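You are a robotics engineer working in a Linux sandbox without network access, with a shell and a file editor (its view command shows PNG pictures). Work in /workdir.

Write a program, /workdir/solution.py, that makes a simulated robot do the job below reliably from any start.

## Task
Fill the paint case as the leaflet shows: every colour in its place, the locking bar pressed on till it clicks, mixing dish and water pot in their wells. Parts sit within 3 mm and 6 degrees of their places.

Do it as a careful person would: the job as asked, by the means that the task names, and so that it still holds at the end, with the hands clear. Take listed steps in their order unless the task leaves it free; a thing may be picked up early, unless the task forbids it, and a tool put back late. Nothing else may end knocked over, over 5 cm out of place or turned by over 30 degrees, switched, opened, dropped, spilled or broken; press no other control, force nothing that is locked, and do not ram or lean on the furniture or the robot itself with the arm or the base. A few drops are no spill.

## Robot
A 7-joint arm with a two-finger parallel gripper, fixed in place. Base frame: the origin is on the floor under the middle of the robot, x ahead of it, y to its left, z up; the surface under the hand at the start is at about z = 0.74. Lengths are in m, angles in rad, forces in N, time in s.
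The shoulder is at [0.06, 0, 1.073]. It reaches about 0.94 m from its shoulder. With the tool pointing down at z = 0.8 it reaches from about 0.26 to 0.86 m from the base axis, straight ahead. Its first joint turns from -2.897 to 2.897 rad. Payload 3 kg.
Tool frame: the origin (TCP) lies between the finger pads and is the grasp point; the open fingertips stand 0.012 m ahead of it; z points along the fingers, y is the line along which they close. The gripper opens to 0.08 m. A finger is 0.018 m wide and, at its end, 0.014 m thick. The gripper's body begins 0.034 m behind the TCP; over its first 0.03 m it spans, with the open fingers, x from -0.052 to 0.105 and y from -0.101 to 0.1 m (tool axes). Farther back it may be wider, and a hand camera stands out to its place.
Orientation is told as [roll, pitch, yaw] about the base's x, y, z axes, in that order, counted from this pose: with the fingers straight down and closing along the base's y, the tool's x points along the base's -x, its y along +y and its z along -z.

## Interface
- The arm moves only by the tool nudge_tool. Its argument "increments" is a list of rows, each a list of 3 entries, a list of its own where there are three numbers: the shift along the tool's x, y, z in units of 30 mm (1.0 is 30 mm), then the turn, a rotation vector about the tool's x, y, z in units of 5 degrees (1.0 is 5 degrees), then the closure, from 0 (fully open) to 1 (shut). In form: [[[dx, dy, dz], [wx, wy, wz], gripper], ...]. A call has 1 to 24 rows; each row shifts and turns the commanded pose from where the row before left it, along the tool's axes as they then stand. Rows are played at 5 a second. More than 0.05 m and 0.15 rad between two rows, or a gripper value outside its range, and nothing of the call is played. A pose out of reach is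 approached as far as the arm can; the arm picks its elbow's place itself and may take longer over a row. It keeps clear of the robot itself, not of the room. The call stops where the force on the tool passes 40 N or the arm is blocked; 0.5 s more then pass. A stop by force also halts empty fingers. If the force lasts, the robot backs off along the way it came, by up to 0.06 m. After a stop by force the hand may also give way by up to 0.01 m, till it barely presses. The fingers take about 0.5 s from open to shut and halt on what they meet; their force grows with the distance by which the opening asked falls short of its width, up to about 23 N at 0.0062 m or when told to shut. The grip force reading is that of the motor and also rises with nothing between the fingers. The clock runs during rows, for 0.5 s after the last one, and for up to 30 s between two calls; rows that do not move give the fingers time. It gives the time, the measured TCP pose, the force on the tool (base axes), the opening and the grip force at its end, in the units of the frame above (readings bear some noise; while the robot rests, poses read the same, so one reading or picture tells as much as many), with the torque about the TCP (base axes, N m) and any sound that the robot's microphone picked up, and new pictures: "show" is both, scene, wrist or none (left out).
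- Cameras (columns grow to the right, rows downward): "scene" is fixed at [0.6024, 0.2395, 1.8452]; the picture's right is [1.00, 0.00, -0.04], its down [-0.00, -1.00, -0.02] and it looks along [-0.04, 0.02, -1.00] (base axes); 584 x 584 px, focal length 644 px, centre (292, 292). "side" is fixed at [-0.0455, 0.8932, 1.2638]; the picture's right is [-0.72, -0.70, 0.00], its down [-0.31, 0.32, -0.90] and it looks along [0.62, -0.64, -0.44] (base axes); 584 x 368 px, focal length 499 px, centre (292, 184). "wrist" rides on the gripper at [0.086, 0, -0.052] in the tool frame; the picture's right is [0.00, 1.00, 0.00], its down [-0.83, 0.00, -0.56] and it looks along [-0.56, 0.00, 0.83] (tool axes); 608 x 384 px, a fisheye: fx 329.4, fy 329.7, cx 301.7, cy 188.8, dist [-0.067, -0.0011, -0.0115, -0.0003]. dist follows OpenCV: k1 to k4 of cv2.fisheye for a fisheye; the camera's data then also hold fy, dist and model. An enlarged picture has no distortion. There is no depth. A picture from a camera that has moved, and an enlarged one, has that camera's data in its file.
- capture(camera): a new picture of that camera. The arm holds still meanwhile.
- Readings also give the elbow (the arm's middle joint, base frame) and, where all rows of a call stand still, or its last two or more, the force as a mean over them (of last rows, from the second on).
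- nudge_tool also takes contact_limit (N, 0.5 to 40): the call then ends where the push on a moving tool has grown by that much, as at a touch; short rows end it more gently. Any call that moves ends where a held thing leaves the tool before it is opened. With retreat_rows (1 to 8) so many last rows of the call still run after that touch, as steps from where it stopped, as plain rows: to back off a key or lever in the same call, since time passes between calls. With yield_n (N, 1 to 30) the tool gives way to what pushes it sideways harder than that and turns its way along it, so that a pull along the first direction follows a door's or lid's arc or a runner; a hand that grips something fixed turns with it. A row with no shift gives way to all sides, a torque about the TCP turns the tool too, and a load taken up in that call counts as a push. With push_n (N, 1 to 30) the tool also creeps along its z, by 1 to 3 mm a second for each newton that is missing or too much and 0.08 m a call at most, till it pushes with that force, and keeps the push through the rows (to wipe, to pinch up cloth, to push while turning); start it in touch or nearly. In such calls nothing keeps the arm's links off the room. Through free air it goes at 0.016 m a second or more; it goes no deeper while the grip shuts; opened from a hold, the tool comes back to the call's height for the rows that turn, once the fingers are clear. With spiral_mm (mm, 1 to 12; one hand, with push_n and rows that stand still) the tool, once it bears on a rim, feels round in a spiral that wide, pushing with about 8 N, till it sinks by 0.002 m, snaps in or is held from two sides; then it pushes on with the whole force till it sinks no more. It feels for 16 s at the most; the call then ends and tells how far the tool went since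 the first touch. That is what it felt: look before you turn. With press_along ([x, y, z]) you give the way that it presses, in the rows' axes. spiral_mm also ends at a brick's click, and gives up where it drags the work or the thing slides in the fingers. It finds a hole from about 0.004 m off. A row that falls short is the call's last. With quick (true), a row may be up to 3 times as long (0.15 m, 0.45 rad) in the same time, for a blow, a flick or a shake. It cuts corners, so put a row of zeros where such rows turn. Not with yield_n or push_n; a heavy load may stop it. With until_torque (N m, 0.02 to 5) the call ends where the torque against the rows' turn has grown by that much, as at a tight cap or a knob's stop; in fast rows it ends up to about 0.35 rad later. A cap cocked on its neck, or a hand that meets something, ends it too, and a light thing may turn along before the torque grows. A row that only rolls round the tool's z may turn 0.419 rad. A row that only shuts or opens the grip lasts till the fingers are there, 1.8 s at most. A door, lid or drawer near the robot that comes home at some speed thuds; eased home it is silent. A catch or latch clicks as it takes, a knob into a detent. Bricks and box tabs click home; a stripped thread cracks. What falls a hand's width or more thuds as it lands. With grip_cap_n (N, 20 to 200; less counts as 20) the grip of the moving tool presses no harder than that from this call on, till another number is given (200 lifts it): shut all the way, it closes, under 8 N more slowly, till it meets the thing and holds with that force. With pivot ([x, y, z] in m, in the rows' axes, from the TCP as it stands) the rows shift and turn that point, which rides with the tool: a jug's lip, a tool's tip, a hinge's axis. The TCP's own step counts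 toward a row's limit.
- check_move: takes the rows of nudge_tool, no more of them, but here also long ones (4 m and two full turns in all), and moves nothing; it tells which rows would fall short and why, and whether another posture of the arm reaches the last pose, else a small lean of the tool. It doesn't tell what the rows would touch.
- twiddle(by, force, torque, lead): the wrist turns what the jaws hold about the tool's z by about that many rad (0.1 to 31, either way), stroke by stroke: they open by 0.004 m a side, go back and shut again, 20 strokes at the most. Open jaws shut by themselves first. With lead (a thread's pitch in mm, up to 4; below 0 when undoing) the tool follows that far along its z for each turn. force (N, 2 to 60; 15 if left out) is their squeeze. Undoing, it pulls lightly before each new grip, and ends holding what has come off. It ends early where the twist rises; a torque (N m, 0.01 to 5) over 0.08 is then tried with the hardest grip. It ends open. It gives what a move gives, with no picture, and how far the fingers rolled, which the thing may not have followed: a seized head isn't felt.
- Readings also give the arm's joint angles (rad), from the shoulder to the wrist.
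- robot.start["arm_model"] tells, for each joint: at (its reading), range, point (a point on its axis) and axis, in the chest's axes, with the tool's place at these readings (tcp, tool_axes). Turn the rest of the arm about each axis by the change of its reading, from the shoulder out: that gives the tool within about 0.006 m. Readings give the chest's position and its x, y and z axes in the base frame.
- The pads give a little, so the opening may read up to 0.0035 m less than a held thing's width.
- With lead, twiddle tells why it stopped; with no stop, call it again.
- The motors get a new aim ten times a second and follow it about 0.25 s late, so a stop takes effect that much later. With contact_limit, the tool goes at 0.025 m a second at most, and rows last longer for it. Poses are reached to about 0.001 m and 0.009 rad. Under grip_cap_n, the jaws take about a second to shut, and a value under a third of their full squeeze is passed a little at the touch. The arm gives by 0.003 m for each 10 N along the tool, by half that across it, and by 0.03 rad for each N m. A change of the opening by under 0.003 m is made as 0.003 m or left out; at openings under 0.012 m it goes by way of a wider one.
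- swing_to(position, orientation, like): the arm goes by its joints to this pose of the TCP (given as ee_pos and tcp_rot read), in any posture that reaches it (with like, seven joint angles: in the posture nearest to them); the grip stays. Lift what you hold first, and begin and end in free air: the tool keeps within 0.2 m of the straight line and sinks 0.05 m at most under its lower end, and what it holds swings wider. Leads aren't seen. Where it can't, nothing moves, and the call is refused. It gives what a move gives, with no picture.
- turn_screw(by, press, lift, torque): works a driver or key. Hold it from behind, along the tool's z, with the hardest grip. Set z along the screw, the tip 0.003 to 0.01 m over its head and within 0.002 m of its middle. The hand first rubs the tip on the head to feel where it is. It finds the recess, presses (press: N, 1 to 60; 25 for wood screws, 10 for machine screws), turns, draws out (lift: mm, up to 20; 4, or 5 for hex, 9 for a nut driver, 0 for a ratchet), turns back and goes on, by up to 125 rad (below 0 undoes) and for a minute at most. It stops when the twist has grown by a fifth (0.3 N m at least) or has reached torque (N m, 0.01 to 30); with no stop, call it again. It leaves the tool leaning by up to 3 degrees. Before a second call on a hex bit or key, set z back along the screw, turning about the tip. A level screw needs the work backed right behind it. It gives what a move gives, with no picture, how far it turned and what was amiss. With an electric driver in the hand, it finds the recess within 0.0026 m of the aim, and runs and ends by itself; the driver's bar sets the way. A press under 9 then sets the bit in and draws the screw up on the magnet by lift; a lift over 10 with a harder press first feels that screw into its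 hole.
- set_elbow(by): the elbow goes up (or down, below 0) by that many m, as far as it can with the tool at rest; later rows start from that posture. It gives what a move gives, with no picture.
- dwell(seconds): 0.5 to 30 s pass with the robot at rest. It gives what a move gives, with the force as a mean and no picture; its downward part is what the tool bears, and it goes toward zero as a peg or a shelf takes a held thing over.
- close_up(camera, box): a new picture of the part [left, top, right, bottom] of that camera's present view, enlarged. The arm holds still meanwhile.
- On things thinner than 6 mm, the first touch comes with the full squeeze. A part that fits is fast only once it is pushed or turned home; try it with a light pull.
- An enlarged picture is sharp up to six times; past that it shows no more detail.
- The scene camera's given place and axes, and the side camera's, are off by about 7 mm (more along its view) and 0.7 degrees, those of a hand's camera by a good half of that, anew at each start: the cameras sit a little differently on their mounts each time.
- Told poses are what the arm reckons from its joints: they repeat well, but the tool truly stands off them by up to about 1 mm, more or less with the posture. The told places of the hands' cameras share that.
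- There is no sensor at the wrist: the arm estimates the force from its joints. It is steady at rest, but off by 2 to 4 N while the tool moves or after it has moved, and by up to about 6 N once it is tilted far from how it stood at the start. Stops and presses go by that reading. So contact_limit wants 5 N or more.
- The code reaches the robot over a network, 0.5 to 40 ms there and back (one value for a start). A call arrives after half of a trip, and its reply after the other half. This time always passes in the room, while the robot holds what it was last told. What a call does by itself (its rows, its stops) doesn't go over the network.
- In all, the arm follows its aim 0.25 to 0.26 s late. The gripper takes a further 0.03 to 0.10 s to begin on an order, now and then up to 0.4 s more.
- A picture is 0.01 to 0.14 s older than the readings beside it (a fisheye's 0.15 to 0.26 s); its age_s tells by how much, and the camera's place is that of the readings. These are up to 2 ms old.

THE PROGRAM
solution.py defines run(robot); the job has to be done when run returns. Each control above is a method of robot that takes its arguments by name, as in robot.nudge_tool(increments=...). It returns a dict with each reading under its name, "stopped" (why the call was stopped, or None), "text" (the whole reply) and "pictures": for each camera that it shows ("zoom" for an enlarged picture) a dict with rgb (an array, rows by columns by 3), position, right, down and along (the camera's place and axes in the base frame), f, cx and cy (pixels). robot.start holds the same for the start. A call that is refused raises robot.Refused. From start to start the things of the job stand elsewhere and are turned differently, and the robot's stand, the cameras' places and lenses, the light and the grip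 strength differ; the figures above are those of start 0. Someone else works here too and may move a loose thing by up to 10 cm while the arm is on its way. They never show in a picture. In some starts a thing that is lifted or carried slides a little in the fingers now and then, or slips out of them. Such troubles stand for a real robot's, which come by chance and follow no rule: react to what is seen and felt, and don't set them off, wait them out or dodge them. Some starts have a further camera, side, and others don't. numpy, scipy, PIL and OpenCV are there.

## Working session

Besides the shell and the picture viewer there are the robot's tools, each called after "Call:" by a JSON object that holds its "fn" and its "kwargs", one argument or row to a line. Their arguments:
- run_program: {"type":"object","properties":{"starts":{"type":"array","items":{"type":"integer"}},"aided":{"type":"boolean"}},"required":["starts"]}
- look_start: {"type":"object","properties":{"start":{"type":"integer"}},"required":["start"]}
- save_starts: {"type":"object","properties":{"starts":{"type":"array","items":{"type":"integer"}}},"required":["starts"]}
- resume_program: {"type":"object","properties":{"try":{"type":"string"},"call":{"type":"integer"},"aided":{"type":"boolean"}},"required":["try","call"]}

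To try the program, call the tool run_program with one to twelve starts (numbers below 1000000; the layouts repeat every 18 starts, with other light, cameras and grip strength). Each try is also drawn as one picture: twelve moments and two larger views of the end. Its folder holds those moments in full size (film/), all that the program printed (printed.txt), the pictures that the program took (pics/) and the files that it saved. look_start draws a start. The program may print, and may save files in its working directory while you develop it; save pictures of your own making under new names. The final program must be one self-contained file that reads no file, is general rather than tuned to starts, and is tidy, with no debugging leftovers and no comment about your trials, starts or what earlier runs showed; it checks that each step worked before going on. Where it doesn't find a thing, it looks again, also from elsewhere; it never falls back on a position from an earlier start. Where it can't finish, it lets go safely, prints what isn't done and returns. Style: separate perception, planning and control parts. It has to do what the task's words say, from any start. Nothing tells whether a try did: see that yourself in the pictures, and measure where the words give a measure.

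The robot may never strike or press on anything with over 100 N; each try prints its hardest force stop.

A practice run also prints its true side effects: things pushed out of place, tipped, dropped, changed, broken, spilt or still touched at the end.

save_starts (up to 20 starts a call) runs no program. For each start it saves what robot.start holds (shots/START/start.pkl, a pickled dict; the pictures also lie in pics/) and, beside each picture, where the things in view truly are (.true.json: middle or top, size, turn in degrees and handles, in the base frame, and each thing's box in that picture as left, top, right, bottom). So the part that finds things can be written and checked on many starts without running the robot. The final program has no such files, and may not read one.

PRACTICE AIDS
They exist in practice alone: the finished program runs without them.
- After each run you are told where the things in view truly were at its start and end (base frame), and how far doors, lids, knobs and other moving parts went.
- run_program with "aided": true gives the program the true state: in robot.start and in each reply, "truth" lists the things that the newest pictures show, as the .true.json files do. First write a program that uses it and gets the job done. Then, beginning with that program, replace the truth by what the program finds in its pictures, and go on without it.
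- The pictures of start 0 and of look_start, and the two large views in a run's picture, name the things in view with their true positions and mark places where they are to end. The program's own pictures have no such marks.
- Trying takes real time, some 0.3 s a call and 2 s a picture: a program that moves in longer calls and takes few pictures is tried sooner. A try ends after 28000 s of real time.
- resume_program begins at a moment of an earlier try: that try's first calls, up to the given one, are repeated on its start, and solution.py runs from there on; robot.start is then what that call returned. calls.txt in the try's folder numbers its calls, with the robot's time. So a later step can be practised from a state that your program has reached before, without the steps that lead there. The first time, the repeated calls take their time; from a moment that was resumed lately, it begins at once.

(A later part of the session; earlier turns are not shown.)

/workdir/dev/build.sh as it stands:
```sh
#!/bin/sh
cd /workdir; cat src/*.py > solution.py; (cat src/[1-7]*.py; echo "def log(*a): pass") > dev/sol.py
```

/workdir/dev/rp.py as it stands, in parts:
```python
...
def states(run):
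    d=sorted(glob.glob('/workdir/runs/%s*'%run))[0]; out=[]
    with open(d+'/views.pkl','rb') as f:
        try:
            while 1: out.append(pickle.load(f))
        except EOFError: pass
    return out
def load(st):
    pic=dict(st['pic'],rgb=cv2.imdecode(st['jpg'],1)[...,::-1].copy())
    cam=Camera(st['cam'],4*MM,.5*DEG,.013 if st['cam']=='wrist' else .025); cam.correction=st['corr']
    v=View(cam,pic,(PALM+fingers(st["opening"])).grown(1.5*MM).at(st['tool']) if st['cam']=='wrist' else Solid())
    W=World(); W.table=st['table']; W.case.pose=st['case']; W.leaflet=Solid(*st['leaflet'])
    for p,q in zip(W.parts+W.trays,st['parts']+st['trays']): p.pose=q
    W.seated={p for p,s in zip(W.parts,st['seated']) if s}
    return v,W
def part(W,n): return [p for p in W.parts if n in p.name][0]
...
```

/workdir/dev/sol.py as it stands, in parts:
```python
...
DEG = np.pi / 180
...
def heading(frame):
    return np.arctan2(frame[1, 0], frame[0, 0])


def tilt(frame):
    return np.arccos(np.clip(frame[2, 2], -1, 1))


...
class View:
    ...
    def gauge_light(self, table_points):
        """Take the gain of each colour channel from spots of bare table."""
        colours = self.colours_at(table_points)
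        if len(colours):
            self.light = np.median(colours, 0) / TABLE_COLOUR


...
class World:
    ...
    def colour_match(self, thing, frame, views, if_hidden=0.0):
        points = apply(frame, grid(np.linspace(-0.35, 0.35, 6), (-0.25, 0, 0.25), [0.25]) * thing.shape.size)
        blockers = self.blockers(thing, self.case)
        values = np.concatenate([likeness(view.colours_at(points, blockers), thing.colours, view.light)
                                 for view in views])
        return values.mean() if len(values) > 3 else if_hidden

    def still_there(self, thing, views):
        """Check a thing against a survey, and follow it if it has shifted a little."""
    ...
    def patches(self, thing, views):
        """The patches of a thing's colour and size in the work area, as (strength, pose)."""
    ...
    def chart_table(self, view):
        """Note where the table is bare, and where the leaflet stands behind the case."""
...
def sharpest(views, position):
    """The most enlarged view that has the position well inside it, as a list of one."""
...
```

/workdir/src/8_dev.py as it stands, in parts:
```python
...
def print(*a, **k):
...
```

```bash
cd /workdir && ls runs | tail -12; ls runs/032*206*; cat dev/rp.py; cat dev/state.py; grep -n "==\|>>\|took\|look" runs/032*206*/log.txt | tail -90 | cut -c1-170
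```

```text
031_start118
031_start119
031_start120
031_start121
031_start122
031_start123
032_start200
032_start203
032_start206
032_start209
032_start212
032_start215
calls.txt
film
film.png
log.txt
pics
printed.txt
solution.py
views.pkl
import sys,glob,pickle; sys.path.insert(0,'/workdir/dev')
from sol import *; import ov
np.set_printoptions(precision=1,suppress=True,linewidth=200)
def states(run):
    d=sorted(glob.glob('/workdir/runs/%s*'%run))[0]; out=[]
    with open(d+'/views.pkl','rb') as f:
        try:
            while 1: out.append(pickle.load(f))
        except EOFError: pass
    return out
def load(st):
    pic=dict(st['pic'],rgb=cv2.imdecode(st['jpg'],1)[...,::-1].copy())
    cam=Camera(st['cam'],4*MM,.5*DEG,.013 if st['cam']=='wrist' else .025); cam.correction=st['corr']
    v=View(cam,pic,(PALM+fingers(st["opening"])).grown(1.5*MM).at(st['tool']) if st['cam']=='wrist' else Solid())
    W=World(); W.table=st['table']; W.case.pose=st['case']; W.leaflet=Solid(*st['leaflet'])
    for p,q in zip(W.parts+W.trays,st['parts']+st['trays']): p.pose=q
    W.seated={p for p,s in zip(W.parts,st['seated']) if s}
    return v,W
def part(W,n): return [p for p in W.parts if n in p.name][0]
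if __name__=='__main__':
    S=states(sys.argv[1]); ims=[]; size=int(sys.argv[2])
    for a in sys.argv[3:]:
        n=int(a.rstrip('o')); v,W=load(S[n])
        im=ov.draw(v,[(p.shape,p.pose) for p in W.parts+[W.case] if p.pose is not None] if a.endswith('o') else [],1,W.blockers().grown(-3*MM))
        im=cv2.resize(im,(size,size),interpolation=cv2.INTER_AREA); cv2.putText(im,str(n),(4,20),0,.7,(255,0,255),2); ims.append(im)
    ov.tile(ims,min(len(ims),1600//size))
"""state.py RUN CLOCK 'names' : embed the world state for a resume; no args clears"""
import sys,re,os; sys.path.insert(0,'/workdir/dev')
from rp import *
st=None; only=[]
if len(sys.argv)>1:
    S=[s for s in states(sys.argv[1]) if s['clock']<=float(sys.argv[2])]; only=sys.argv[3].split(',')
    st=dict({c:[s['corr'] for s in S if s['cam']==c][-1].tolist() for c in('scene','wrist')},table=float(S[-1]['table']),seated=S[-1]['seated'],case=S[-1]['case'].tolist())
p='/workdir/src/8_dev.py'; s=open(p).read()
s=re.sub(r'(?m)^STATE = .*$',lambda m:'STATE = %r'%st,s); s=re.sub(r'(?m)^ONLY = .*$','ONLY = %r'%only,s); open(p,'w').write(s); os.system('sh /workdir/dev/build.sh')
777:== grey pan 1190 []
781:look [3.2 0.6 0.0 | -0.0 -0.0 -2.8] 0.8759 1.909e-06
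786:look [-0.2 0.6 0.0 | 0.0 -0.0 0.3] 0.9189 2.832e-06
788:took [-0.1 -0.6 -0.3 | 0.1 0.3 0.0] 0.0251 [43.1  0.   0. ] True
789:>> grey pan: it is not in the fingers
793:== grey pan 1212 []
797:look [2.9 1.7 0.0 | 0.0 -0.0 -2.8] 0.8556 0
802:look [-0.8 -0.4 0.0 | -0.0 -0.0 0.3] 0.8878 0
804:took [0.2 0.2 0.6 | 0.2 0.2 0.0] 0.0251 [44.7 -0.   0. ] True
836:>> grey pan: seated
839:== black pan 1253 []
843:look [0.7 0.8 0.0 | 0.0 0.0 0.0] 0.9312 5.123e-06
848:look [-0.3 -0.3 -0.0 | 0.0 -0.0 -0.1] 0.9657 5.263e-06
850:took [-0.0 0.5 -0.4 | -0.1 -0.1 -0.0] 0.0251 [137.5  -0.    0. ] True
868:>> black pan: the arm did not arrive (DROPPED black pan)
872:== black pan 1286 []
877:look [4.3 -1.5 11.3 | 3.3 -116.7 -121.8] 0.933 90.5
883:look [2.3 -6.5 0.7 | -0.6 -1.1 -12.4] 0.9329 90
886:took [-0.4 -0.5 0.6 | 0.1 0.1 0.0] 0.033 [237.5 -28.    0. ] False
892:took down [45.2 49.   0. ] 13.48
894:>> black pan: set down on the table
897:== black pan 1365 []
902:look [-3.7 4.0 0.0 | 0.0 -0.0 23.9] 0.8069 0
908:look [2.3 -2.7 4.5 | -1.4 -0.6 0.9] 0.7497 178.5
912:took [0.7 -0.6 0.2 | -0.2 -0.2 -0.3] 0.0315 [-31.2 -28.    0. ] False
930:>> black pan: the arm did not arrive (stopped in row 10: the held thing left the tool; the commanded pose is now the measured one)
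934:== black pan 1427 []
942:look [-13.6 4.2 8.5 | -112.7 -98.0 32.5] 0.7215 46.69
947:look [7.3 1.0 2.0 | 86.0 82.2 -58.2] 0.8489 63.89
952:look [-2.2 4.9 6.2 | -89.3 -87.1 54.0] 0.6594 52.7
956:took [-0.6 0.1 -0.4 | -0.2 -0.1 0.3] 0 [45.1 -7.   0. ] False
957:>> black pan: it is not in the fingers
961:== black pan 1498 []
962:>> black pan: the fingers have no room
966:== black pan 1504 []
974:look [4.6 0.9 -3.8 | 0.6 36.4 -1.7] 0.7024 133.4
980:look [0.7 0.9 -12.4 | 53.7 -103.6 -44.5] 0.7093 22.24
986:look [-2.4 2.9 14.4 | -158.4 2.5 8.5] 0.7317 1.207e-06
990:took [0.1 -0.6 -1.0 | -0.1 0.1 0.1] 0 [-10.8   0.   -0. ] True
991:>> black pan: it is not in the fingers
995:== black pan 1578 []
996:>> black pan: the fingers have no room
1000:== black pan 1585 []
1004:look [-9.9 4.7 12.9 | -4.3 -1.6 -88.5] 0.7718 10.86
1009:look [-0.3 -5.4 8.3 | 147.0 1.2 -3.9] 0.5855 22.24
1012:took [-0.1 0.0 -0.0 | 0.1 -0.1 -0.0] 0 [78. -0.  0.] False
1013:>> black pan: it is not in the fingers
1017:== black pan 1625 []
1018:>> black pan: the fingers have no room
1022:== black pan 1632 []
1031:look [-2.0 -7.0 4.7 | -104.7 -1.0 0.9] 0.5096 8.538e-07
1032:>> black pan: it is not where it was
1035:== black pan 1658 []
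1040:look [-3.4 4.0 -2.6 | -13.6 5.8 -89.4] 0.6684 1.207e-06
1045:look [2.1 7.8 -12.9 | -134.1 23.6 -71.6] 0.7161 60.91
1048:took [0.1 -0.7 0.3 | 0.1 -0.1 -0.0] 0 [ 61.8   7.  -22. ] False
1049:>> black pan: it is not in the fingers
1053:== black pan 1721 ['black pan']
1056:>> black pan: the fingers have no room
1060:== black pan 1737 []
1064:look [-9.4 5.3 19.0 | 17.7 25.3 87.4] 0.7581 15.08
1069:look [0.3 -4.1 -2.6 | -38.0 -0.0 -0.0] 0.5266 157.1
1070:>> black pan: it is not where it was
1074:== black pan 1764 ['black pan']
1080:look [-6.0 4.7 7.1 | 25.3 33.7 85.2] 0.732 24.82
1085:look [0.5 0.6 -6.0 | 4.0 75.1 162.5] 0.6602 24.93
1087:took [-0.3 -0.0 -0.3 | 0.1 -0.0 -0.4] 0 [77.2 -0.   0. ] False
1088:>> black pan: it is not in the fingers
1092:== black pan 1804 ['black pan']
1095:>> black pan: the fingers have no room
1099:== black pan 1821 []
1104:look [-6.8 4.4 3.5 | 4.0 -11.8 -88.7] 0.7158 22.88
1110:look [-1.5 -1.3 -2.4 | 132.8 0.1 1.2] 0.5577 24.37
1114:took [-0.6 -0.3 -0.3 | -0.1 0.0 -0.4] 0 [78. -0.  0.] False
1115:>> black pan: it is not in the fingers
1118:== black pan 1860 []
1119:>> black pan: the fingers have no room
1122:== black pan 1866 []
1126:look [-10.5 5.3 13.5 | -4.7 -3.2 -89.6] 0.8361 11.94
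1131:look [-0.5 -4.4 10.5 | -176.8 0.2 3.8] 0.6096 15.35
1134:took [-0.5 0.7 -0.2 | -0.1 -0.1 -0.1] 0 [77.5 35.   0. ] False
1135:>> black pan: it is not in the fingers
1139:== black pan 1907 []
1143:look [-7.1 4.5 2.8 | 8.8 -14.8 -88.0] 0.7944 27.67
1148:look [-0.6 -0.8 0.3 | 129.8 1.1 -4.9] 0.5902 22.62
1151:took [0.1 0.9 -0.3 | 0.1 -0.2 -0.2] 0 [77.5 -0.   0. ] False
1152:>> black pan: it is not in the fingers
1156:== black pan 1945 []
1157:>> black pan: the fingers have no room
1161:>> Not done: black pan, locking bar, mixing dish, water pot
```

```bash
cd /workdir && cat > dev/q1.py <<'E'
import sys; sys.path.insert(0,'/workdir/dev')
from rp import *
S=states('032_start206')
last=None
for i,s in enumerate(S):
    if s['clock']>1340 and s['clock']<1700:
        f=lambda q: None if q is None else (np.round(q[:3,3]*1000).astype(int).tolist(), int(tilt(q)/DEG), int(heading(q)/DEG))
        t={x['name']:(np.round(np.array(x['centre'])*1000).astype(int).tolist(), x['tilt'], x['yaw']) for x in (s['truth'] or []) if 'black' in x['name'] or 'bar' in x['name'] or 'pot' in x['name']}
        print(i,s['cam'],s['clock'],f(s['parts'][11]),f(s['parts'][12]), t if t!=last else '')
        last=t
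E
python dev/q1.py | cut -c1-260
```

```text
254 wrist 1340.5 ([397, 570, 797], 90, 147) ([298, 445, 750], 0, -30) {'black paint pan': ([397, 570, 798], 90, -33.0), 'water pot': ([348, 343, 765], 0, -166.0), 'locking bar': ([299, 446, 751], 0, -30.0)}
255 scene 1365.2 ([417, 290, 747], 0, -44) ([298, 445, 750], 0, -30) {}
256 scene 1365.2 ([417, 290, 747], 0, -44) ([298, 445, 750], 0, -30) 
257 scene 1365.2 ([417, 290, 747], 0, -44) ([298, 445, 750], 0, -30) 
258 scene 1365.2 ([417, 290, 747], 0, -44) ([298, 445, 750], 0, -30) 
259 wrist 1377.0 ([200, 512, 747], 0, 125) ([298, 445, 750], 0, -30) 
260 wrist 1390.8 ([199, 506, 747], 180, 149) ([298, 445, 750], 0, -30) 
261 wrist 1414.4 ([195, 504, 774], 179, 149) ([298, 445, 750], 0, -30) 
262 scene 1427.4 ([198, 487, 785], 163, 177) ([298, 445, 750], 0, -30) 
263 scene 1427.4 ([198, 487, 785], 163, 177) ([298, 445, 750], 0, -30) 
264 scene 1427.4 ([198, 487, 785], 163, 177) ([298, 445, 750], 0, -30) 
265 scene 1427.4 ([198, 487, 785], 163, 177) ([298, 445, 750], 0, -30) 
266 wrist 1438.4 ([444, 437, 755], 96, 178) ([311, 445, 750], 0, -11) 
267 wrist 1446.7 ([444, 437, 755], 96, 178) ([311, 445, 750], 0, -11) 
268 wrist 1458.2 ([450, 446, 768], 46, 135) ([311, 445, 750], 0, -11) 
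269 wrist 1468.7 ([443, 449, 768], 63, 48) ([311, 445, 750], 0, -11) 
270 scene 1497.6 ([443, 456, 773], 52, 134) ([311, 445, 750], 0, -11) 
271 scene 1497.6 ([443, 456, 773], 52, 134) ([311, 445, 750], 0, -11) 
272 scene 1497.6 ([443, 456, 773], 52, 134) ([311, 445, 750], 0, -11) 
273 scene 1497.6 ([443, 456, 773], 52, 134) ([311, 445, 750], 0, -11) 
274 scene 1504.1 None ([311, 445, 750], 0, -10) 
275 scene 1504.1 None ([311, 445, 750], 0, -10) 
276 scene 1504.1 None ([311, 445, 750], 0, -10) 
277 scene 1504.1 None ([311, 445, 750], 0, -10) 
278 wrist 1512.5 ([446, 436, 755], 96, -149) ([311, 445, 750], 0, -11) 
279 wrist 1520.6 ([446, 436, 755], 96, -149) ([311, 445, 750], 0, -11) 
280 wrist 1539.3 ([442, 433, 751], 133, -134) ([311, 445, 750], 0, -11) 
281 wrist 1550.1 ([434, 427, 759], 157, -13) ([311, 445, 750], 0, -11) 
282 scene 1578.2 ([429, 420, 747], 0, -10) ([311, 445, 750], 0, -11) 
283 scene 1578.2 ([429, 420, 747], 0, -10) ([311, 445, 750], 0, -11) 
284 scene 1578.2 ([429, 420, 747], 0, -10) ([311, 445, 750], 0, -11) 
285 scene 1578.2 ([429, 420, 747], 0, -10) ([311, 445, 750], 0, -11) 
286 scene 1584.7 None ([311, 442, 750], 0, -11) 
287 scene 1584.7 None ([311, 442, 750], 0, -11) 
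288 scene 1584.7 None ([311, 442, 750], 0, -11) 
289 scene 1584.7 None ([311, 442, 750], 0, -11) 
290 wrist 1594.3 ([434, 420, 750], 13, 76) ([311, 442, 750], 0, -11) 
291 wrist 1603.1 ([427, 408, 761], 169, -11) ([311, 442, 750], 0, -11) 
292 scene 1625.2 ([428, 415, 754], 157, -12) ([311, 442, 750], 0, -11) 
293 scene 1625.2 ([428, 415, 754], 157, -12) ([311, 442, 750], 0, -11) 
294 scene 1625.2 ([428, 415, 754], 157, -12) ([311, 442, 750], 0, -11) 
295 scene 1625.2 ([428, 415, 754], 157, -12) ([311, 442, 750], 0, -11) 
296 scene 1631.8 None ([311, 442, 750], 0, -12) 
297 scene 1631.8 None ([311, 442, 750], 0, -12) 
298 scene 1631.8 None ([311, 442, 750], 0, -12) 
299 scene 1631.8 None ([311, 442, 750], 0, -12) 
300 wrist 1640.9 ([438, 420, 755], 104, 78) ([311, 442, 750], 0, -11) 
301 wrist 1649.3 ([438, 420, 755], 104, 78) ([311, 442, 750], 0, -11) 
302 scene 1658.5 None ([311, 442, 750], 0, -11) 
303 scene 1658.5 None ([311, 442, 750], 0, -11) 
304 scene 1658.5 None ([311, 442, 750], 0, -11) 
305 scene 1658.5 None ([311, 442, 750], 0, -11) 
306 wrist 1669.1 ([434, 420, 750], 13, 77) ([311, 442, 750], 0, -11) 
307 wrist 1682.5 ([429, 418, 747], 179, -11) ([311, 442, 750], 0, -11) 
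```

```bash
cd /workdir && cat dev/sol.py; cat > dev/q2.py <<'E'
import sys; sys.path.insert(0,'/workdir/dev')
from rp import *
S=states('032_start206')
n=int(sys.argv[1])
vs=[load(S[i])[0] for i in range(n,n+4)]
W=load(S[n+3])[1]
W.chart_table(vs[0])
for v in vs: v.gauge_light(W.bare_table)
p=part(W,'black')
f=lambda q: None if q is None else (np.round(q[:3,3]*1000).astype(int).tolist(), int(tilt(q)/DEG), int(heading(q)/DEG))
print('truth',[(x['name'],x['centre'],x['tilt'],x['yaw']) for x in S[n]['truth'] or [] if 'black' in x['name']])
print('was',f(p.pose))
if p.pose is not None: print('still',W.still_there(p,vs),f(p.pose))
p.pose=None
for s,g in W.patches(p,vs):
    near=sharpest(vs,g[:3,3])
    for fit in (W.fit_near,W.fit):
        fr,b=fit(p,g,near); print(round(s,2),f(g),fit.__name__,f(fr),round(b,2),round(W.colour_match(p,fr,near),2))
E
python dev/q2.py 255; python dev/q2.py 262; python dev/rp.py 032_start206 520 255o 256o 257o
```

```text
"""Fill the paint case as its leaflet shows.

The program repeats one cycle until every part is seated: survey the table, take the next part of
the leaflet, measure it in the hand, seat it and check it.

Parts of this file: geometry, the set, perception, planning, control, the job.
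Lengths are in m, angles in rad, forces in N. Poses are 4 x 4 matrices, in the base frame unless
they are named otherwise.
"""
import itertools
from collections import Counter, defaultdict
from contextlib import suppress
from dataclasses import dataclass

import cv2
import numpy as np
from scipy.spatial import ConvexHull, cKDTree
from scipy.spatial.transform import Rotation
from scipy.stats import theilslopes

MM = 1e-3
DEG = np.pi / 180
AXES = np.eye(3)
ORIGIN, UP = np.zeros(3), AXES[2]
inv = np.linalg.inv


# ======================================================================================
# Geometry
# ======================================================================================

def pose(position=(0, 0, 0), yaw=0.0, pitch=0.0, roll=0.0):
    frame = np.eye(4)
    frame[:3, :3] = Rotation.from_euler('xyz', [roll, pitch, yaw]).as_matrix()
    frame[:3, 3] = position
    return frame


def twist(steps):
    """Poses from rows of a shift and a rotation vector."""
    steps = np.asarray(steps, float)
    frames = np.broadcast_to(np.eye(4), steps.shape[:-1] + (4, 4)).copy()
    frames[..., :3, :3] = Rotation.from_rotvec(steps[..., 3:]).as_matrix()
    frames[..., :3, 3] = steps[..., :3]
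    return frames


def step_between(start, end):
    """The shift and rotation vector, in the axes of start, that lead to end."""
    change = inv(start) @ end
    return np.r_[change[:3, 3], Rotation.from_matrix(change[:3, :3]).as_rotvec()]


def gap(first, second):
    """The distance and the angle between two poses."""
    return np.linalg.norm(step_between(first, second).reshape(2, 3), axis=1)


def rotate(frames, vectors):
    return vectors @ frames[..., :3, :3].swapaxes(-1, -2)


def apply(frames, points):
    return rotate(frames, points) + frames[..., None, :3, 3]


def raised(frame, height):
    return pose(UP * height) @ frame


def heading(frame):
    return np.arctan2(frame[1, 0], frame[0, 0])


def tilt(frame):
    return np.arccos(np.clip(frame[2, 2], -1, 1))


def wrap(angle):
    return (angle + np.pi) % (2 * np.pi) - np.pi


def dot(first, second):
    return np.einsum('...i,...i->...', first, second)


def unit(vectors):
    return vectors / np.sqrt(dot(vectors, vectors) + 1e-18)[..., None]


def grid(xs, ys, zs):
    return np.array(list(itertools.product(xs, ys, zs)), float)


def beyond_rectangle(points, centre, size):
    return (np.abs(points - centre)[..., :2] - size[:2] / 2).max(-1)


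def doubt_of(shift, height=0.0, turn=0.0, lean=0.0):
    """How far a pose may be off, in mm and degrees, as standard deviations along its own axes."""
    return np.r_[np.array([shift, shift, height]) * MM, np.array([lean, lean, turn]) * DEG] + 1e-6


def level_doubt(frame, shift, turn):
    """The same for a thing that rests on one of its faces, and can only slide and turn there."""
    return (doubt_of(shift, 0, turn).reshape(2, 3) @ np.abs(frame[:3, :3])).ravel()


class Solid:
    """A union of boxes, for telling what hides or touches what."""

    def __init__(self, frames=(), halves=()):
        self.frames = np.reshape(frames, (-1, 4, 4))
        self.halves = np.reshape(halves, (-1, 3))

    @staticmethod
    def box(centre, size, yaw=0.0):
        return Solid(pose(centre, yaw), np.divide(size, 2))

    @staticmethod
    def drum(centre, diameter, height):
        size = diameter, diameter * np.tan(np.pi / 8), height
        return sum((Solid.box(centre, size, k * np.pi / 4) for k in range(4)), Solid())

    def __add__(self, other):
        return Solid(np.r_[self.frames, other.frames], np.r_[self.halves, other.halves])

    def at(self, frame):
        return Solid(frame @ self.frames, self.halves)

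    def grown(self, margin):
        return Solid(self.frames, self.halves + margin)

    def near(self, point, radius):
        keep = self._distances(np.reshape(point, (1, 3)))[:, 0] < radius
        return Solid(self.frames[keep], self.halves[keep])

    def _local(self, points):
        return (points - self.frames[:, None, :3, 3]) @ self.frames[:, :3, :3]

    def _distances(self, points):
        beyond = np.abs(self._local(points)) - self.halves[:, None]
        outside = np.maximum(beyond, 0)
        return np.sqrt(dot(outside, outside)) + np.minimum(beyond.max(-1), 0)

    def distance(self, points):
        """The distance of each point from the solid, negative inside."""
        return self._distances(points).min(0, initial=1.0)

    def top_under(self, position):
        """The height of the highest box under a position, for boxes that stand upright."""
        under = (np.abs(self._local(position[None]))[:, 0] < self.halves)[:, :2].all(1)
        return (self.frames[:, 2, 3] + self.halves[:, 2])[under].max(initial=0)

    def hides(self, eye, points):
        """Whether the solid stands between the eye and each point."""
        start = self._local(eye[None])
        way = self._local(points) - start + 1e-12
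        low, high = (-self.halves[:, None] - start) / way, (self.halves[:, None] - start) / way
        enter, leave = np.minimum(low, high).max(-1), np.maximum(low, high).min(-1)
        return (np.maximum(enter, 0) < np.minimum(leave, 1)).any(0)

    def skin(self, spacing):
        """Points spread over the surfaces of the boxes."""
        clouds = []
        for frame, half in zip(self.frames, self.halves):
            cube = grid(*(np.linspace(-1, 1, int(2 * h / spacing) + 2) for h in half))
            clouds.append(apply(frame, cube[np.abs(cube).max(1) == 1] * half))
        return np.vstack(clouds)


# ======================================================================================
# The set: shapes, colours and the leaflet's order
# ======================================================================================

def edge(point, tangent, face, other_face, radius=0.0, crease=1.0):
    """A spot on an edge between two faces; crease is its weight while both faces are in view."""
    return np.r_[point, tangent, face, other_face, radius, crease]


def spread(length, spacing):
    count = max(2, round(length / spacing))
    return ((np.arange(count) + 0.5) / count - 0.5) * (length - 2 * MM)


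def rectangle_edges(centre, size, spacing, outward=1, face=UP, radius=0.0, crease=1.0):
    """The rim of a level face: outward is 1 round a block and -1 round a well."""
    spacing = np.broadcast_to(spacing, 2)
    return [edge(centre - face * radius + AXES[k] * along
                 + AXES[1 - k] * side * (size[1 - k] / 2 - radius),
                 AXES[k], face, AXES[1 - k] * side * outward, radius, crease)
            for k in range(2) for side in (-1, 1) for along in spread(size[k], spacing[k])]


def box_edges(centre, size, spacing, radius=0.0, crease=0.15):
    """A block whose edges are rounded to this radius."""
    half = size / 2
    uprights = [edge(centre + (half - radius) * [a, b, 0] + UP * z, UP, AXES[0] * a, AXES[1] * b,
                     radius, 0)
                for a in (-1, 1) for b in (-1, 1) for z in np.array([-0.3, 0.2, 0.6]) * half[2]]
    top = rectangle_edges(centre + UP * half, size, spacing, 1, UP, radius, crease)
    base = rectangle_edges(centre - UP * half, size, spacing, 1, -UP, radius, 0)
    return top + uprights + base


def spoke(angle):
    return np.array([np.cos(angle), np.sin(angle), 0])


def circle_edges(centre, diameter, outward, face=UP, crease=1.0):
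    return [edge(centre + spoke(a) * diameter / 2, np.cross(UP, spoke(a)), face,
                 spoke(a) * outward, 0, crease) for a in np.arange(0, 360, 10) * DEG]


def cone_edges(top, foot, height):
    slope = (top - foot) / 2 / height
    return [edge(spoke(a) * ((top + foot) / 4 + slope * z) + UP * z, unit(UP + spoke(a) * slope),
                 spoke(a - 5 * DEG) - UP * slope, spoke(a + 5 * DEG) - UP * slope, 0, 0)
            for a in np.arange(0, 360, 10) * DEG for z in spread(height, 6 * MM)]


# A fit's support is the share of the shape's edge spots that lie on edges of the picture.
LIKELY = 0.55   # the least support at which a fitted pose is believed
SURE = 0.72     # the same for the case, whose wells repeat


@dataclass(eq=False)
class Shape:
    size: np.ndarray
    solid: Solid
    edges: np.ndarray
    turns: int                  # how many turns about its z leave it looking the same
    bright_top: bool = False    # at every edge the top face is the brighter side
    tumbles: tuple = ()         # pitch and roll, in degrees, of the ways in which it may land
    likely: float = LIKELY      # less for a shape with faint edges

    @property
    def corners(self):
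        return grid(*[(-0.5, 0.5)] * 3) * self.size

    @property
    def doubt(self):
        """How far a first guess at its pose may be off; small things may lie aslant."""
        return doubt_of(3, 3, 5, 10) if self.size.max() < 40 * MM else doubt_of(4, 2, 2, 1.5)


def settled(shape, frame):
    """The frame, turned about its middle, once the shape has tipped onto a face."""
    up = frame[2, :3]
    axis = np.argmax(np.abs(up) / shape.size)
    turn, _ = Rotation.align_vectors([UP], [frame[:3, axis] * np.sign(up[axis])])
    rest = frame.copy()
    rest[:3, :3] = turn.as_matrix() @ frame[:3, :3]
    return rest


def tumbled(frame):
    return tilt(frame) > 25 * DEG


def mm(*values):
    return np.array(values) * MM


def pan_shape():
    """The paint stands a little proud of the pan's body."""
    size, body = mm(34, 26, 16), (mm(0, 0, -0.5), mm(34, 26, 15))
    return Shape(size, Solid.box(ORIGIN, size), np.array(box_edges(*body, *mm(4, 1.25))), 2,
                 tumbles=((0, 0), (0, 90), (90, 0), (30, 0), (-30, 0), (0, 40), (0, -40)))


def dish_shape():
    """The dish stands on a foot that is hidden under its body."""
    size, body = mm(130.8, 50.3, 17), (mm(0, 0, 1.5), mm(130.8, 50.3, 14.3))
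    return Shape(size, Solid.box(ORIGIN, size), np.array(box_edges(*body, *mm(8, 1.65))), 2)


def bar_shape():
    """Only its short ends tell where it lies lengthwise, so their spots stand close together."""
    strip, handle = (mm(0, 0, -6.8), mm(274, 32.1, 8.4)), (mm(0, 0, 3.5), mm(80, 12.3, 15))
    edges = box_edges(*strip, mm(12, 2.5)) + box_edges(*handle, mm(8, 1), 2 * MM, crease=1)
    return Shape(mm(274, 32, 22), Solid.box(*strip) + Solid.box(*handle), np.array(edges), 2,
                 likely=0.45)


def pot_shape():
    edges = (circle_edges(mm(0, 0, 24.3), 50.5 * MM, 1, crease=0.3)
             + circle_edges(mm(0, 0, -25), 44.8 * MM, 1, -UP) + cone_edges(*mm(51.2, 44.8, 50)))
    solid = Solid.drum(mm(0, 0, 12.5), *mm(50, 25)) + Solid.drum(mm(0, 0, -12.5), *mm(46, 25))
    return Shape(mm(50, 50, 50), solid, np.array(edges), 24, tumbles=((25, 0), (-25, 0), (86, 0), (-86, 0)))


def tray_shape():
    board, rail = mm(230, 300, 6), Solid.box(mm(0, 150, 8), mm(234, 10, 22))
    edges = rectangle_edges(mm(0, 0, 3), board, 10 * MM)
    return Shape(board, Solid.box(ORIGIN, board) + rail, np.array(edges), 2)


# The case's frame lies in the middle of its top, x along the rows of wells, y toward the dish.
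CASE_SIZE = mm(280, 180, 13)
WELL_DEPTH = 7 * MM
PAN_WELLS = [mm(x, y, 0) for y in (-11, -61) for x in range(-100, 101, 40)]
DISH_WELL, POT_WELL, STUD_ROW = mm(-45, 53, 0), mm(90, 53, 0), mm(0, -36, 0)
WELLS = np.array(PAN_WELLS + [DISH_WELL, POT_WELL])


def case_shape():
    edges = rectangle_edges(ORIGIN, CASE_SIZE, 8 * MM)
    edges += rectangle_edges(DISH_WELL, mm(131.5, 51.4), 8 * MM, -1)
    edges += circle_edges(POT_WELL, 46.4 * MM, -1)
    for well in PAN_WELLS:
        edges += rectangle_edges(well, mm(35.1, 27.1), 6 * MM, -1)
    solid = Solid.box(-UP * CASE_SIZE / 2, CASE_SIZE)
    for x in (-130, 0, 130):
        solid += Solid.box(STUD_ROW + mm(x, 0, 8), mm(10, 10, 16))
    return Shape(CASE_SIZE, solid, np.array(edges), 1, bright_top=True)


PAN, DISH, BAR, POT = pan_shape(), dish_shape(), bar_shape(), pot_shape()
TRAY, CASE = tray_shape(), case_shape()

# Colours under a light in which the table shows as TABLE_COLOUR. The pans are in the leaflet's
# order: the row next to the dish from left to right, then the outer row.
PAN_COLOURS = {
    'white': (243, 246, 245), 'yellow': (255, 219, 59), 'orange': (250, 133, 56),
    'red': (217, 69, 62), 'pink': (246, 146, 187), 'purple': (118, 75, 165),
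    'blue': (59, 98, 203), 'teal': (53, 162, 171), 'green': (78, 159, 68),
    'brown': (126, 86, 62), 'grey': (153, 158, 166), 'black': (63, 64, 66)}
TABLE_COLOUR, TRAY_COLOUR, PAPER_COLOUR = (150, 165, 162), (120, 91, 69), (240, 243, 243)


@dataclass(eq=False)
class Thing:
    name: str
    shape: Shape
    colours: list = None
    seat: np.ndarray = None     # where it belongs, in the case's frame
    pose: np.ndarray = None     # None while it is not known

    @property
    def position(self):
        return self.pose[:3, 3]

    @property
    def solid(self):
        return Solid() if self.pose is None else self.shape.solid.at(self.pose)

    def covers(self, points):
        """Whether each point lies over or under the thing."""
        if self.pose is None:
            return np.zeros(points.shape[:-1], bool)
        return beyond_rectangle(apply(inv(self.pose), points), 0, self.shape.size) < 0


def leaflet_parts():
    """All parts, in the order in which they are put in."""
    def in_well(shape, well):
        return pose(well + UP * (shape.size[2] / 2 - WELL_DEPTH))

    pans = [Thing(name + ' pan', PAN, [colour], in_well(PAN, well))
            for (name, colour), well in zip(PAN_COLOURS.items(), PAN_WELLS)]
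    return pans + [
        Thing('locking bar', BAR, [(73, 77, 83)], pose(STUD_ROW + mm(0, 0, 20))),
        Thing('mixing dish', DISH, [(243, 246, 245), (186, 188, 185)], in_well(DISH, DISH_WELL)),
        Thing('water pot', POT, [(46, 70, 94), (95, 135, 175)], in_well(POT, POT_WELL))]


FINGERTIP = 13 * MM
HAND_BODY = Solid.box(mm(26.5, 0, -79), mm(157, 202, 90))
PALM = Solid.box(mm(0, 0, -68), mm(58, 200, 60))    # the part of it that the wrist camera can see


def fingers(opening):
    """Both fingers in the tool's frame; they slant outward behind the pads."""
    pieces = [(18, 0, 14, -2, 13), (18, 0, 20, -12, -2), (20, 4, 28, -22, -12), (24, 8, 36, -34, -22)]
    return sum((Solid.box(mm(0, side * (inner + outer) / 2, (back + front) / 2)
                          + AXES[1] * side * opening / 2, mm(width, outer - inner, front - back))
                for width, inner, outer, back, front in pieces for side in (-1, 1)), Solid())


# ======================================================================================
# Perception
# ======================================================================================

TONE_AXES = np.array([[0.2, 0.2, 0.2], [0.71, 0, -0.71], [-0.41, 0.82, -0.41]], np.float32)
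< truncated lines 386-1590 >
...t_table(wide)
        zones = [world.case.pose @ pose(mm(x, -25, 0)) for x in (-290, 0, 290)]
        world.update([wide] + [eyes.from_above(surroundings(zone, mm(300, 380, 0), 0)) for zone in zones])

    def hunt(self, part):
        """Look for a missing part with the arm parked elsewhere, then with the wrist camera."""
        self.survey(PARKING_PLACES[::-1])
        for x in (0, -0.25, 0.25):
            tool = self.world.case.pose @ tool_pose([x, -0.2, 0.2], np.pi / 2)
            if part.pose is None and reachable(tool):
                self.go(tool)
                zone = self.world.case.pose @ pose([x, 0, 0])
                view = self.eyes.from_hand(surroundings(zone, CASE_SIZE, 0.1))
                view.gauge_light(self.world.bare_table)
                self.world.find(part, [view])
        if part.pose is None:
            self.world.refuted.clear()
            raise Trouble('it is not in sight')

    def measure_hold(self, view):
        """Fit the held part's pose in the tool's frame. Gives whether it was seen."""
        tool, shape = self.arm.tool, self.grasp.part.shape
        square = self.arm.opening < self.grasp.grip.width + MM
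        frame, backing = fit_held(shape, tool, self.hold, view, square)
        log('hold', step_between(tool @ self.hold, frame), backing, self.arm.opening)
        if backing > shape.likely:
            self.hold = inv(tool) @ frame
        return backing > shape.likely

    def look_at_held(self, margin):
        self.check_hold()
        part = self.grasp.part
        part.pose = self.arm.tool @ self.hold
        return self.eyes.from_hand(surroundings(part.pose, part.shape.size, margin))

    def check_hold(self):
        if not self.holding:
            raise Trouble('it is not in the fingers')

    def measure_case(self, view):
        """Fit the case to a wrist view, and also to a wider one if that shows few of its edges."""
        case, views = self.world.case, [view]
        blockers = self.world.blockers(case)
        if match(CASE, case.pose, view, blockers, MM).weights.sum() < 30:
            views.append(self.eyes.from_hand())
        frame, backing = refine(CASE, case.pose, views, blockers, doubt_of(3, 1, 1.5), mm(4, 3, 2, 1, 1))
        if backing < SURE + 0.1:
            guess = search(CASE, case.pose, views, doubt_of(4, 0, 2))
            shifted = refine(CASE, guess, views, blockers, doubt_of(3, 1, 1.5), mm(3, 2, 1, 1))
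            frame, backing = max((frame, backing), shifted, key=by_support)
        log('case', step_between(case.pose, frame), [(m.weights.sum(), round(m.support(), 2)) for m in (match(CASE, frame, v, blockers, MM) for v in views)], backing)
        if backing < SURE:
            raise Trouble('the case is not where it was')
        self.world.move_case(frame)

    # ------------------------------------------------------------------ handling

    def measure_loose(self, part, views):
        """Fit a part that lies under the hand to the wrist camera's views; the last one counts most."""
        world = self.world
        frame, _ = world.fit(part, part.pose, views)
        frame, backing = refine(part.shape, frame, views[-1:], world.blockers(part), level_doubt(frame, 1, 1))
        if part.shape is BAR:
            frame, backing = best_lengthwise(BAR, frame, views[-1:], world.blockers(part))
        log('look', step_between(part.pose, frame), backing, tilt(frame) / DEG)
        if backing < part.shape.likely - (0.15 if len(views) == 1 else 0):
            world.doubt_place(part, for_good=backing < 0.25)
            raise Trouble('it is not where it was')
        if part.shape is PAN:  # dev
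            log('rim', *[rim_relief(f, v) for f in (frame, frame @ pose(roll=np.pi)) for v in views])
        part.pose = paint_side_up(frame, views) if part.shape is PAN else frame

    def inspect(self, part):
        """Measure a part that lies awkwardly from two sides."""
        views = []
        self.arm.open_to(0.06)
        for tool in plan_looks(self.world, part, self.arm.opening):
            with suppress(Trouble):
                self.go(tool)
                views.append(self.eyes.from_hand(surroundings(part.pose, part.shape.size, 40 * MM)))
            if len(views) == 2:
                break
        if views:
            self.measure_loose(part, views)

    def approach(self, grasp, to_seat):
        """Come down over a part, measuring it twice. Gives the grasp that suits the measurement."""
        part, views = grasp.part, []
        for height, margin in ((HIGH_LOOK, 60 * MM), (LOW_LOOK, 30 * MM)):
            self.arm.open_to(grasp.opening)
            self.go(raised(grasp.tool, height))
            views.append(self.eyes.from_hand(surroundings(part.pose, part.shape.size, margin)))
            self.measure_loose(part, views)
            grasp = plan_grasp(self.world, part, self.arm.aim, to_seat)
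            if grasp is None:
                raise Trouble('the fingers have no room')
        return grasp

    def take(self, grasp):
        arm = self.arm
        arm.open_to(grasp.opening)
        if not in_line(arm.aim, grasp.tool):
            self.go(raised(grasp.tool, LOW_LOOK))
        arm.settle(raised(grasp.tool, 0.75 * LOW_LOOK))
        if arm.move(grasp.tool, contact_limit=8) or arm.height_over(grasp.tool) > 2 * MM:
            raise Trouble('the fingers met something on the way down')
        arm.shut()
        log('took', step_between(grasp.tool, arm.tool), arm.opening, attitude(grasp.tool) / DEG, grasp.direct)
        grasp.tool = arm.tool
        self.grasp, self.hold = grasp, grasp.hold()
        self.world.refuted.clear()
        self.check_hold()
        arm.move(raised(grasp.tool, HOVER))
        self.check_hold()

    def release(self):
        """Open the fingers a little and lift them straight off."""
        arm = self.arm
        if self.grasp:
            self.grasp.part.pose = arm.tool @ self.hold
            arm.open_to(max(arm.opening, self.grasp.grip.width) + 2 * RELEASE_GAP)
            self.grasp = None
        arm.travel([raised(arm.aim, LOW_LOOK)], 0.012)

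    def set_down(self):
        """Stand the held part on free table, or failing that on what lies below it."""
        grasp, arm = self.grasp, self.arm
        target = plan_set_down(self.world, grasp.part, self.hold, grasp.grip, arm.aim)
        if target is None:
            target = raised(arm.aim, self.world.table - arm.aim[2, 3] + FINGERTIP)
        else:
            self.go(raised(target, HOVER))
        self.check_hold()
        log('took down', attitude(target) / DEG, tilt(target @ self.hold) / DEG)
        arm.move(target, contact_limit=6)
        self.release()
        grasp.part.pose = self.world.laid_flat(grasp.part.shape, grasp.part.pose)

    def line_up(self):
        """Bring the held part just over its seat. Gives the tool's pose when seated, or None."""
        world, arm, grasp = self.world, self.arm, self.grasp
        part, low = grasp.part, False
        target = plan_seating(world, part, self.hold, grasp.grip, arm.aim)
        for _ in range(6):
            if target is None:
                break
            if low:
                arm.settle(raised(target, WELL_DEPTH + 3 * MM))
            else:
                self.go(raised(target, HOVER))
            view = self.look_at_held(45 * MM)
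            if not self.measure_hold(view):
                break
            part.pose = arm.tool @ self.hold
            self.measure_case(view)
            before, target = target, plan_seating(world, part, self.hold, grasp.grip, arm.aim)
            if target is None:
                break
            shift, turn = gap(before, target)
            if low and shift < 2.5 * MM and turn < 2.5 * DEG:
                arm.settle(raised(target, WELL_DEPTH + 3 * MM))
                return target
            low = not low and shift < 4 * MM and turn < 4 * DEG
        return None

    def lower_into_seat(self, target):
        """Go down in two steps, and feel for the opening if the part bears on the rim."""
        arm, bar = self.arm, self.grasp.part.shape is BAR
        for height in [WELL_DEPTH / 2] if bar else [WELL_DEPTH / 2, 0]:
            stage = raised(target, height)
            stopped = arm.move(stage)
            self.check_hold()
            log('down', height, step_between(stage, arm.tool), arm.reading['wrist_force'])
            if stopped or arm.height_over(stage) > 1.6 * MM:
                arm.feel_for_hole()
                log('SPIRAL', step_between(stage, arm.tool), arm.reading['text'][:400])
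                self.check_hold()
                if arm.height_over(stage) > 2 * MM:
                    return False
                target = raised(arm.tool, -arm.height_over(target))
        return self.press_till_click(target) if bar else True

    def press_till_click(self, target):
        arm = self.arm
        for depth in np.arange(0, 22, 2) * MM:
            stopped = arm.move(raised(target, -depth))
            log('press', depth, step_between(target, arm.tool), arm.reading['wrist_force'], arm.sounds)
            if stopped or self.bar_clicked() or arm.upward_force > 33:
                break
        arm.move(raised(target, arm.height_over(target)))
        return self.bar_clicked()

    def bar_clicked(self):
        return any('snap' in sound or 'click' in sound for sound in self.arm.sounds)

    def seems_seated(self, part):
        near = gap(part.pose, self.world.seat(part))[0] < 4 * MM and not tumbled(part.pose)
        return near and (part.shape is not BAR or self.bar_clicked())

    def check_seat(self, part):
        """Measure a part under the hand against its seat, and note it if it sits there."""
        world, shape = self.world, part.shape
        view = self.eyes.from_hand(surroundings(part.pose, shape.size, 45 * MM))
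        self.measure_case(view)
        seat, blockers = world.seat(part), world.blockers(part)
        level, level_support = refine(shape, seat, [view], blockers, doubt_of(1, 0.3, 2), mm(1.5, 1, 1))
        guess = search(shape, raised(seat, 1.5 * MM), [view], shape.doubt / 2)
        free, free_support = refine(shape, guess, [view], blockers, shape.doubt / 2)
        log('seat', step_between(seat, level), level_support, step_between(seat, free), free_support)
        proud = free_support > level_support + 0.1 and free[2, 3] > seat[2, 3] + 1.3 * MM
        if proud or level_support < shape.likely + 0.1 or gap(seat, level)[0] > 2.5 * MM:
            return False
        if shape is PAN and tumbled(paint_side_up(level, [view])):
            part.pose = level @ pose(roll=np.pi)
            return False
        world.seated.add(part)
        part.pose = seat
        return True

    def seat_held(self):
        part = self.grasp.part
        self.arm.sounds.clear()
        for _ in range(3):
            target = self.line_up()
            if target is None:
                return False
            if self.lower_into_seat(target):
                self.release()
                if not self.check_seat(part):
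                    raise Trouble('it does not sit in its place')
                return True
        return False

    def advance(self, part):
        """One pick and place toward seating the part."""
        if part.pose is None:
            self.hunt(part)
        if tumbled(part.pose) or plan_grasp(self.world, part, self.arm.aim, to_seat=False) is None:
            self.inspect(part)
        grasp = plan_step(self.world, part, self.arm.aim)
        if grasp is None:
            self.world.doubt_place(part, for_good=True)
            raise Trouble('the fingers have no room')
        grasp = self.approach(grasp, to_seat=grasp.part is part)
        if grasp.part is part and self.seems_seated(part) and self.check_seat(part):
            return
        self.take(grasp)
        measured = self.measure_hold(self.look_at_held(15 * MM))
        if not (grasp.direct and measured and self.seat_held()):
            self.set_down()
            print(f'{grasp.part.name}: set down on the table')

    def let_go(self):
        """After a trouble: put down what is held, and lift the hand clear."""
        if self.holding:
            with suppress(Trouble):
                self.set_down()
                return
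        if self.holding:
            self.arm.move(raised(self.arm.aim, self.world.table - self.arm.aim[2, 3]), contact_limit=6)
        self.release()

    # ------------------------------------------------------------------ the whole

    def left_to_do(self):
        return [part for part in self.world.parts if part not in self.world.seated]

    def cycle(self, count):
        """Survey, then work on the next part. Gives False once the survey shows all parts seated."""
        if self.world.table is None:
            self.set_up(PARKING_PLACES[count % 2])
        self.survey()
        if not self.left_to_do():
            return False
        part = self.left_to_do()[0]
        log('==', part.name, self.arm.reading['clock'], [p.name for p in self.world.parts if p.pose is None])
        self.advance(part)
        if part in self.world.seated:
            print(f'{part.name}: seated')
        return True

    def run(self):
        tries = Counter()
        while max(tries.values(), default=0) < TRIES_PER_PART:
            step = next((part.name for part in self.left_to_do()), 'last check')
            try:
                if not self.cycle(tries[step]):
                    return
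            except Trouble as trouble:
                print(f'{step}: {trouble}')
                with suppress(Trouble):
                    self.let_go()
            tries[step] += 1
        with suppress(Trouble):
            self.park(PARKING_PLACES[0])


def run(robot):
    job = Job(robot)
    job.run()
    left = [part.name for part in job.left_to_do()]
    print('Not done: ' + ', '.join(left) if left else 'The case is filled and the bar has clicked.')
def log(*a): pass
truth []
was ([417, 290, 747], 0, -44)
still False ([416, 287, 747], 0, -44)
0.31 ([421, 294, 747], 0, -44) fit_near ([416, 287, 747], 0, -43) 0.85 0.12
0.31 ([421, 294, 747], 0, -44) fit ([416, 287, 747], 0, -43) 0.85 0.12
0.19 ([449, 810, 747], 0, 120) fit_near ([446, 808, 747], 0, 133) 0.65 0.52
0.19 ([449, 810, 747], 0, 120) fit ([452, 809, 754], 97, -71) 0.83 0.0
0.17 ([213, 518, 747], 0, 120) fit_near ([200, 512, 747], 0, 125) 0.39 0.83
0.17 ([213, 518, 747], 0, 120) fit ([193, 508, 747], 0, 61) 0.85 0.88
truth []
was ([198, 487, 785], 163, 177)
still False ([199, 486, 785], 163, 177)
0.77 ([199, 467, 747], 0, -14) fit_near ([195, 467, 747], 0, -19) 0.49 0.89
0.77 ([199, 467, 747], 0, -14) fit ([192, 469, 747], 0, 82) 0.69 0.88
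0.63 ([364, 441, 747], 0, -14) fit_near ([367, 441, 747], 0, -12) 0.35 0.85
0.63 ([364, 441, 747], 0, -14) fit ([362, 437, 747], 0, 76) 0.47 0.85
0.58 ([437, 426, 747], 0, 75) fit_near ([438, 424, 753], 20, 81) 0.49 0.67
0.58 ([437, 426, 747], 0, 75) fit ([438, 424, 755], 21, 84) 0.52 0.66
```

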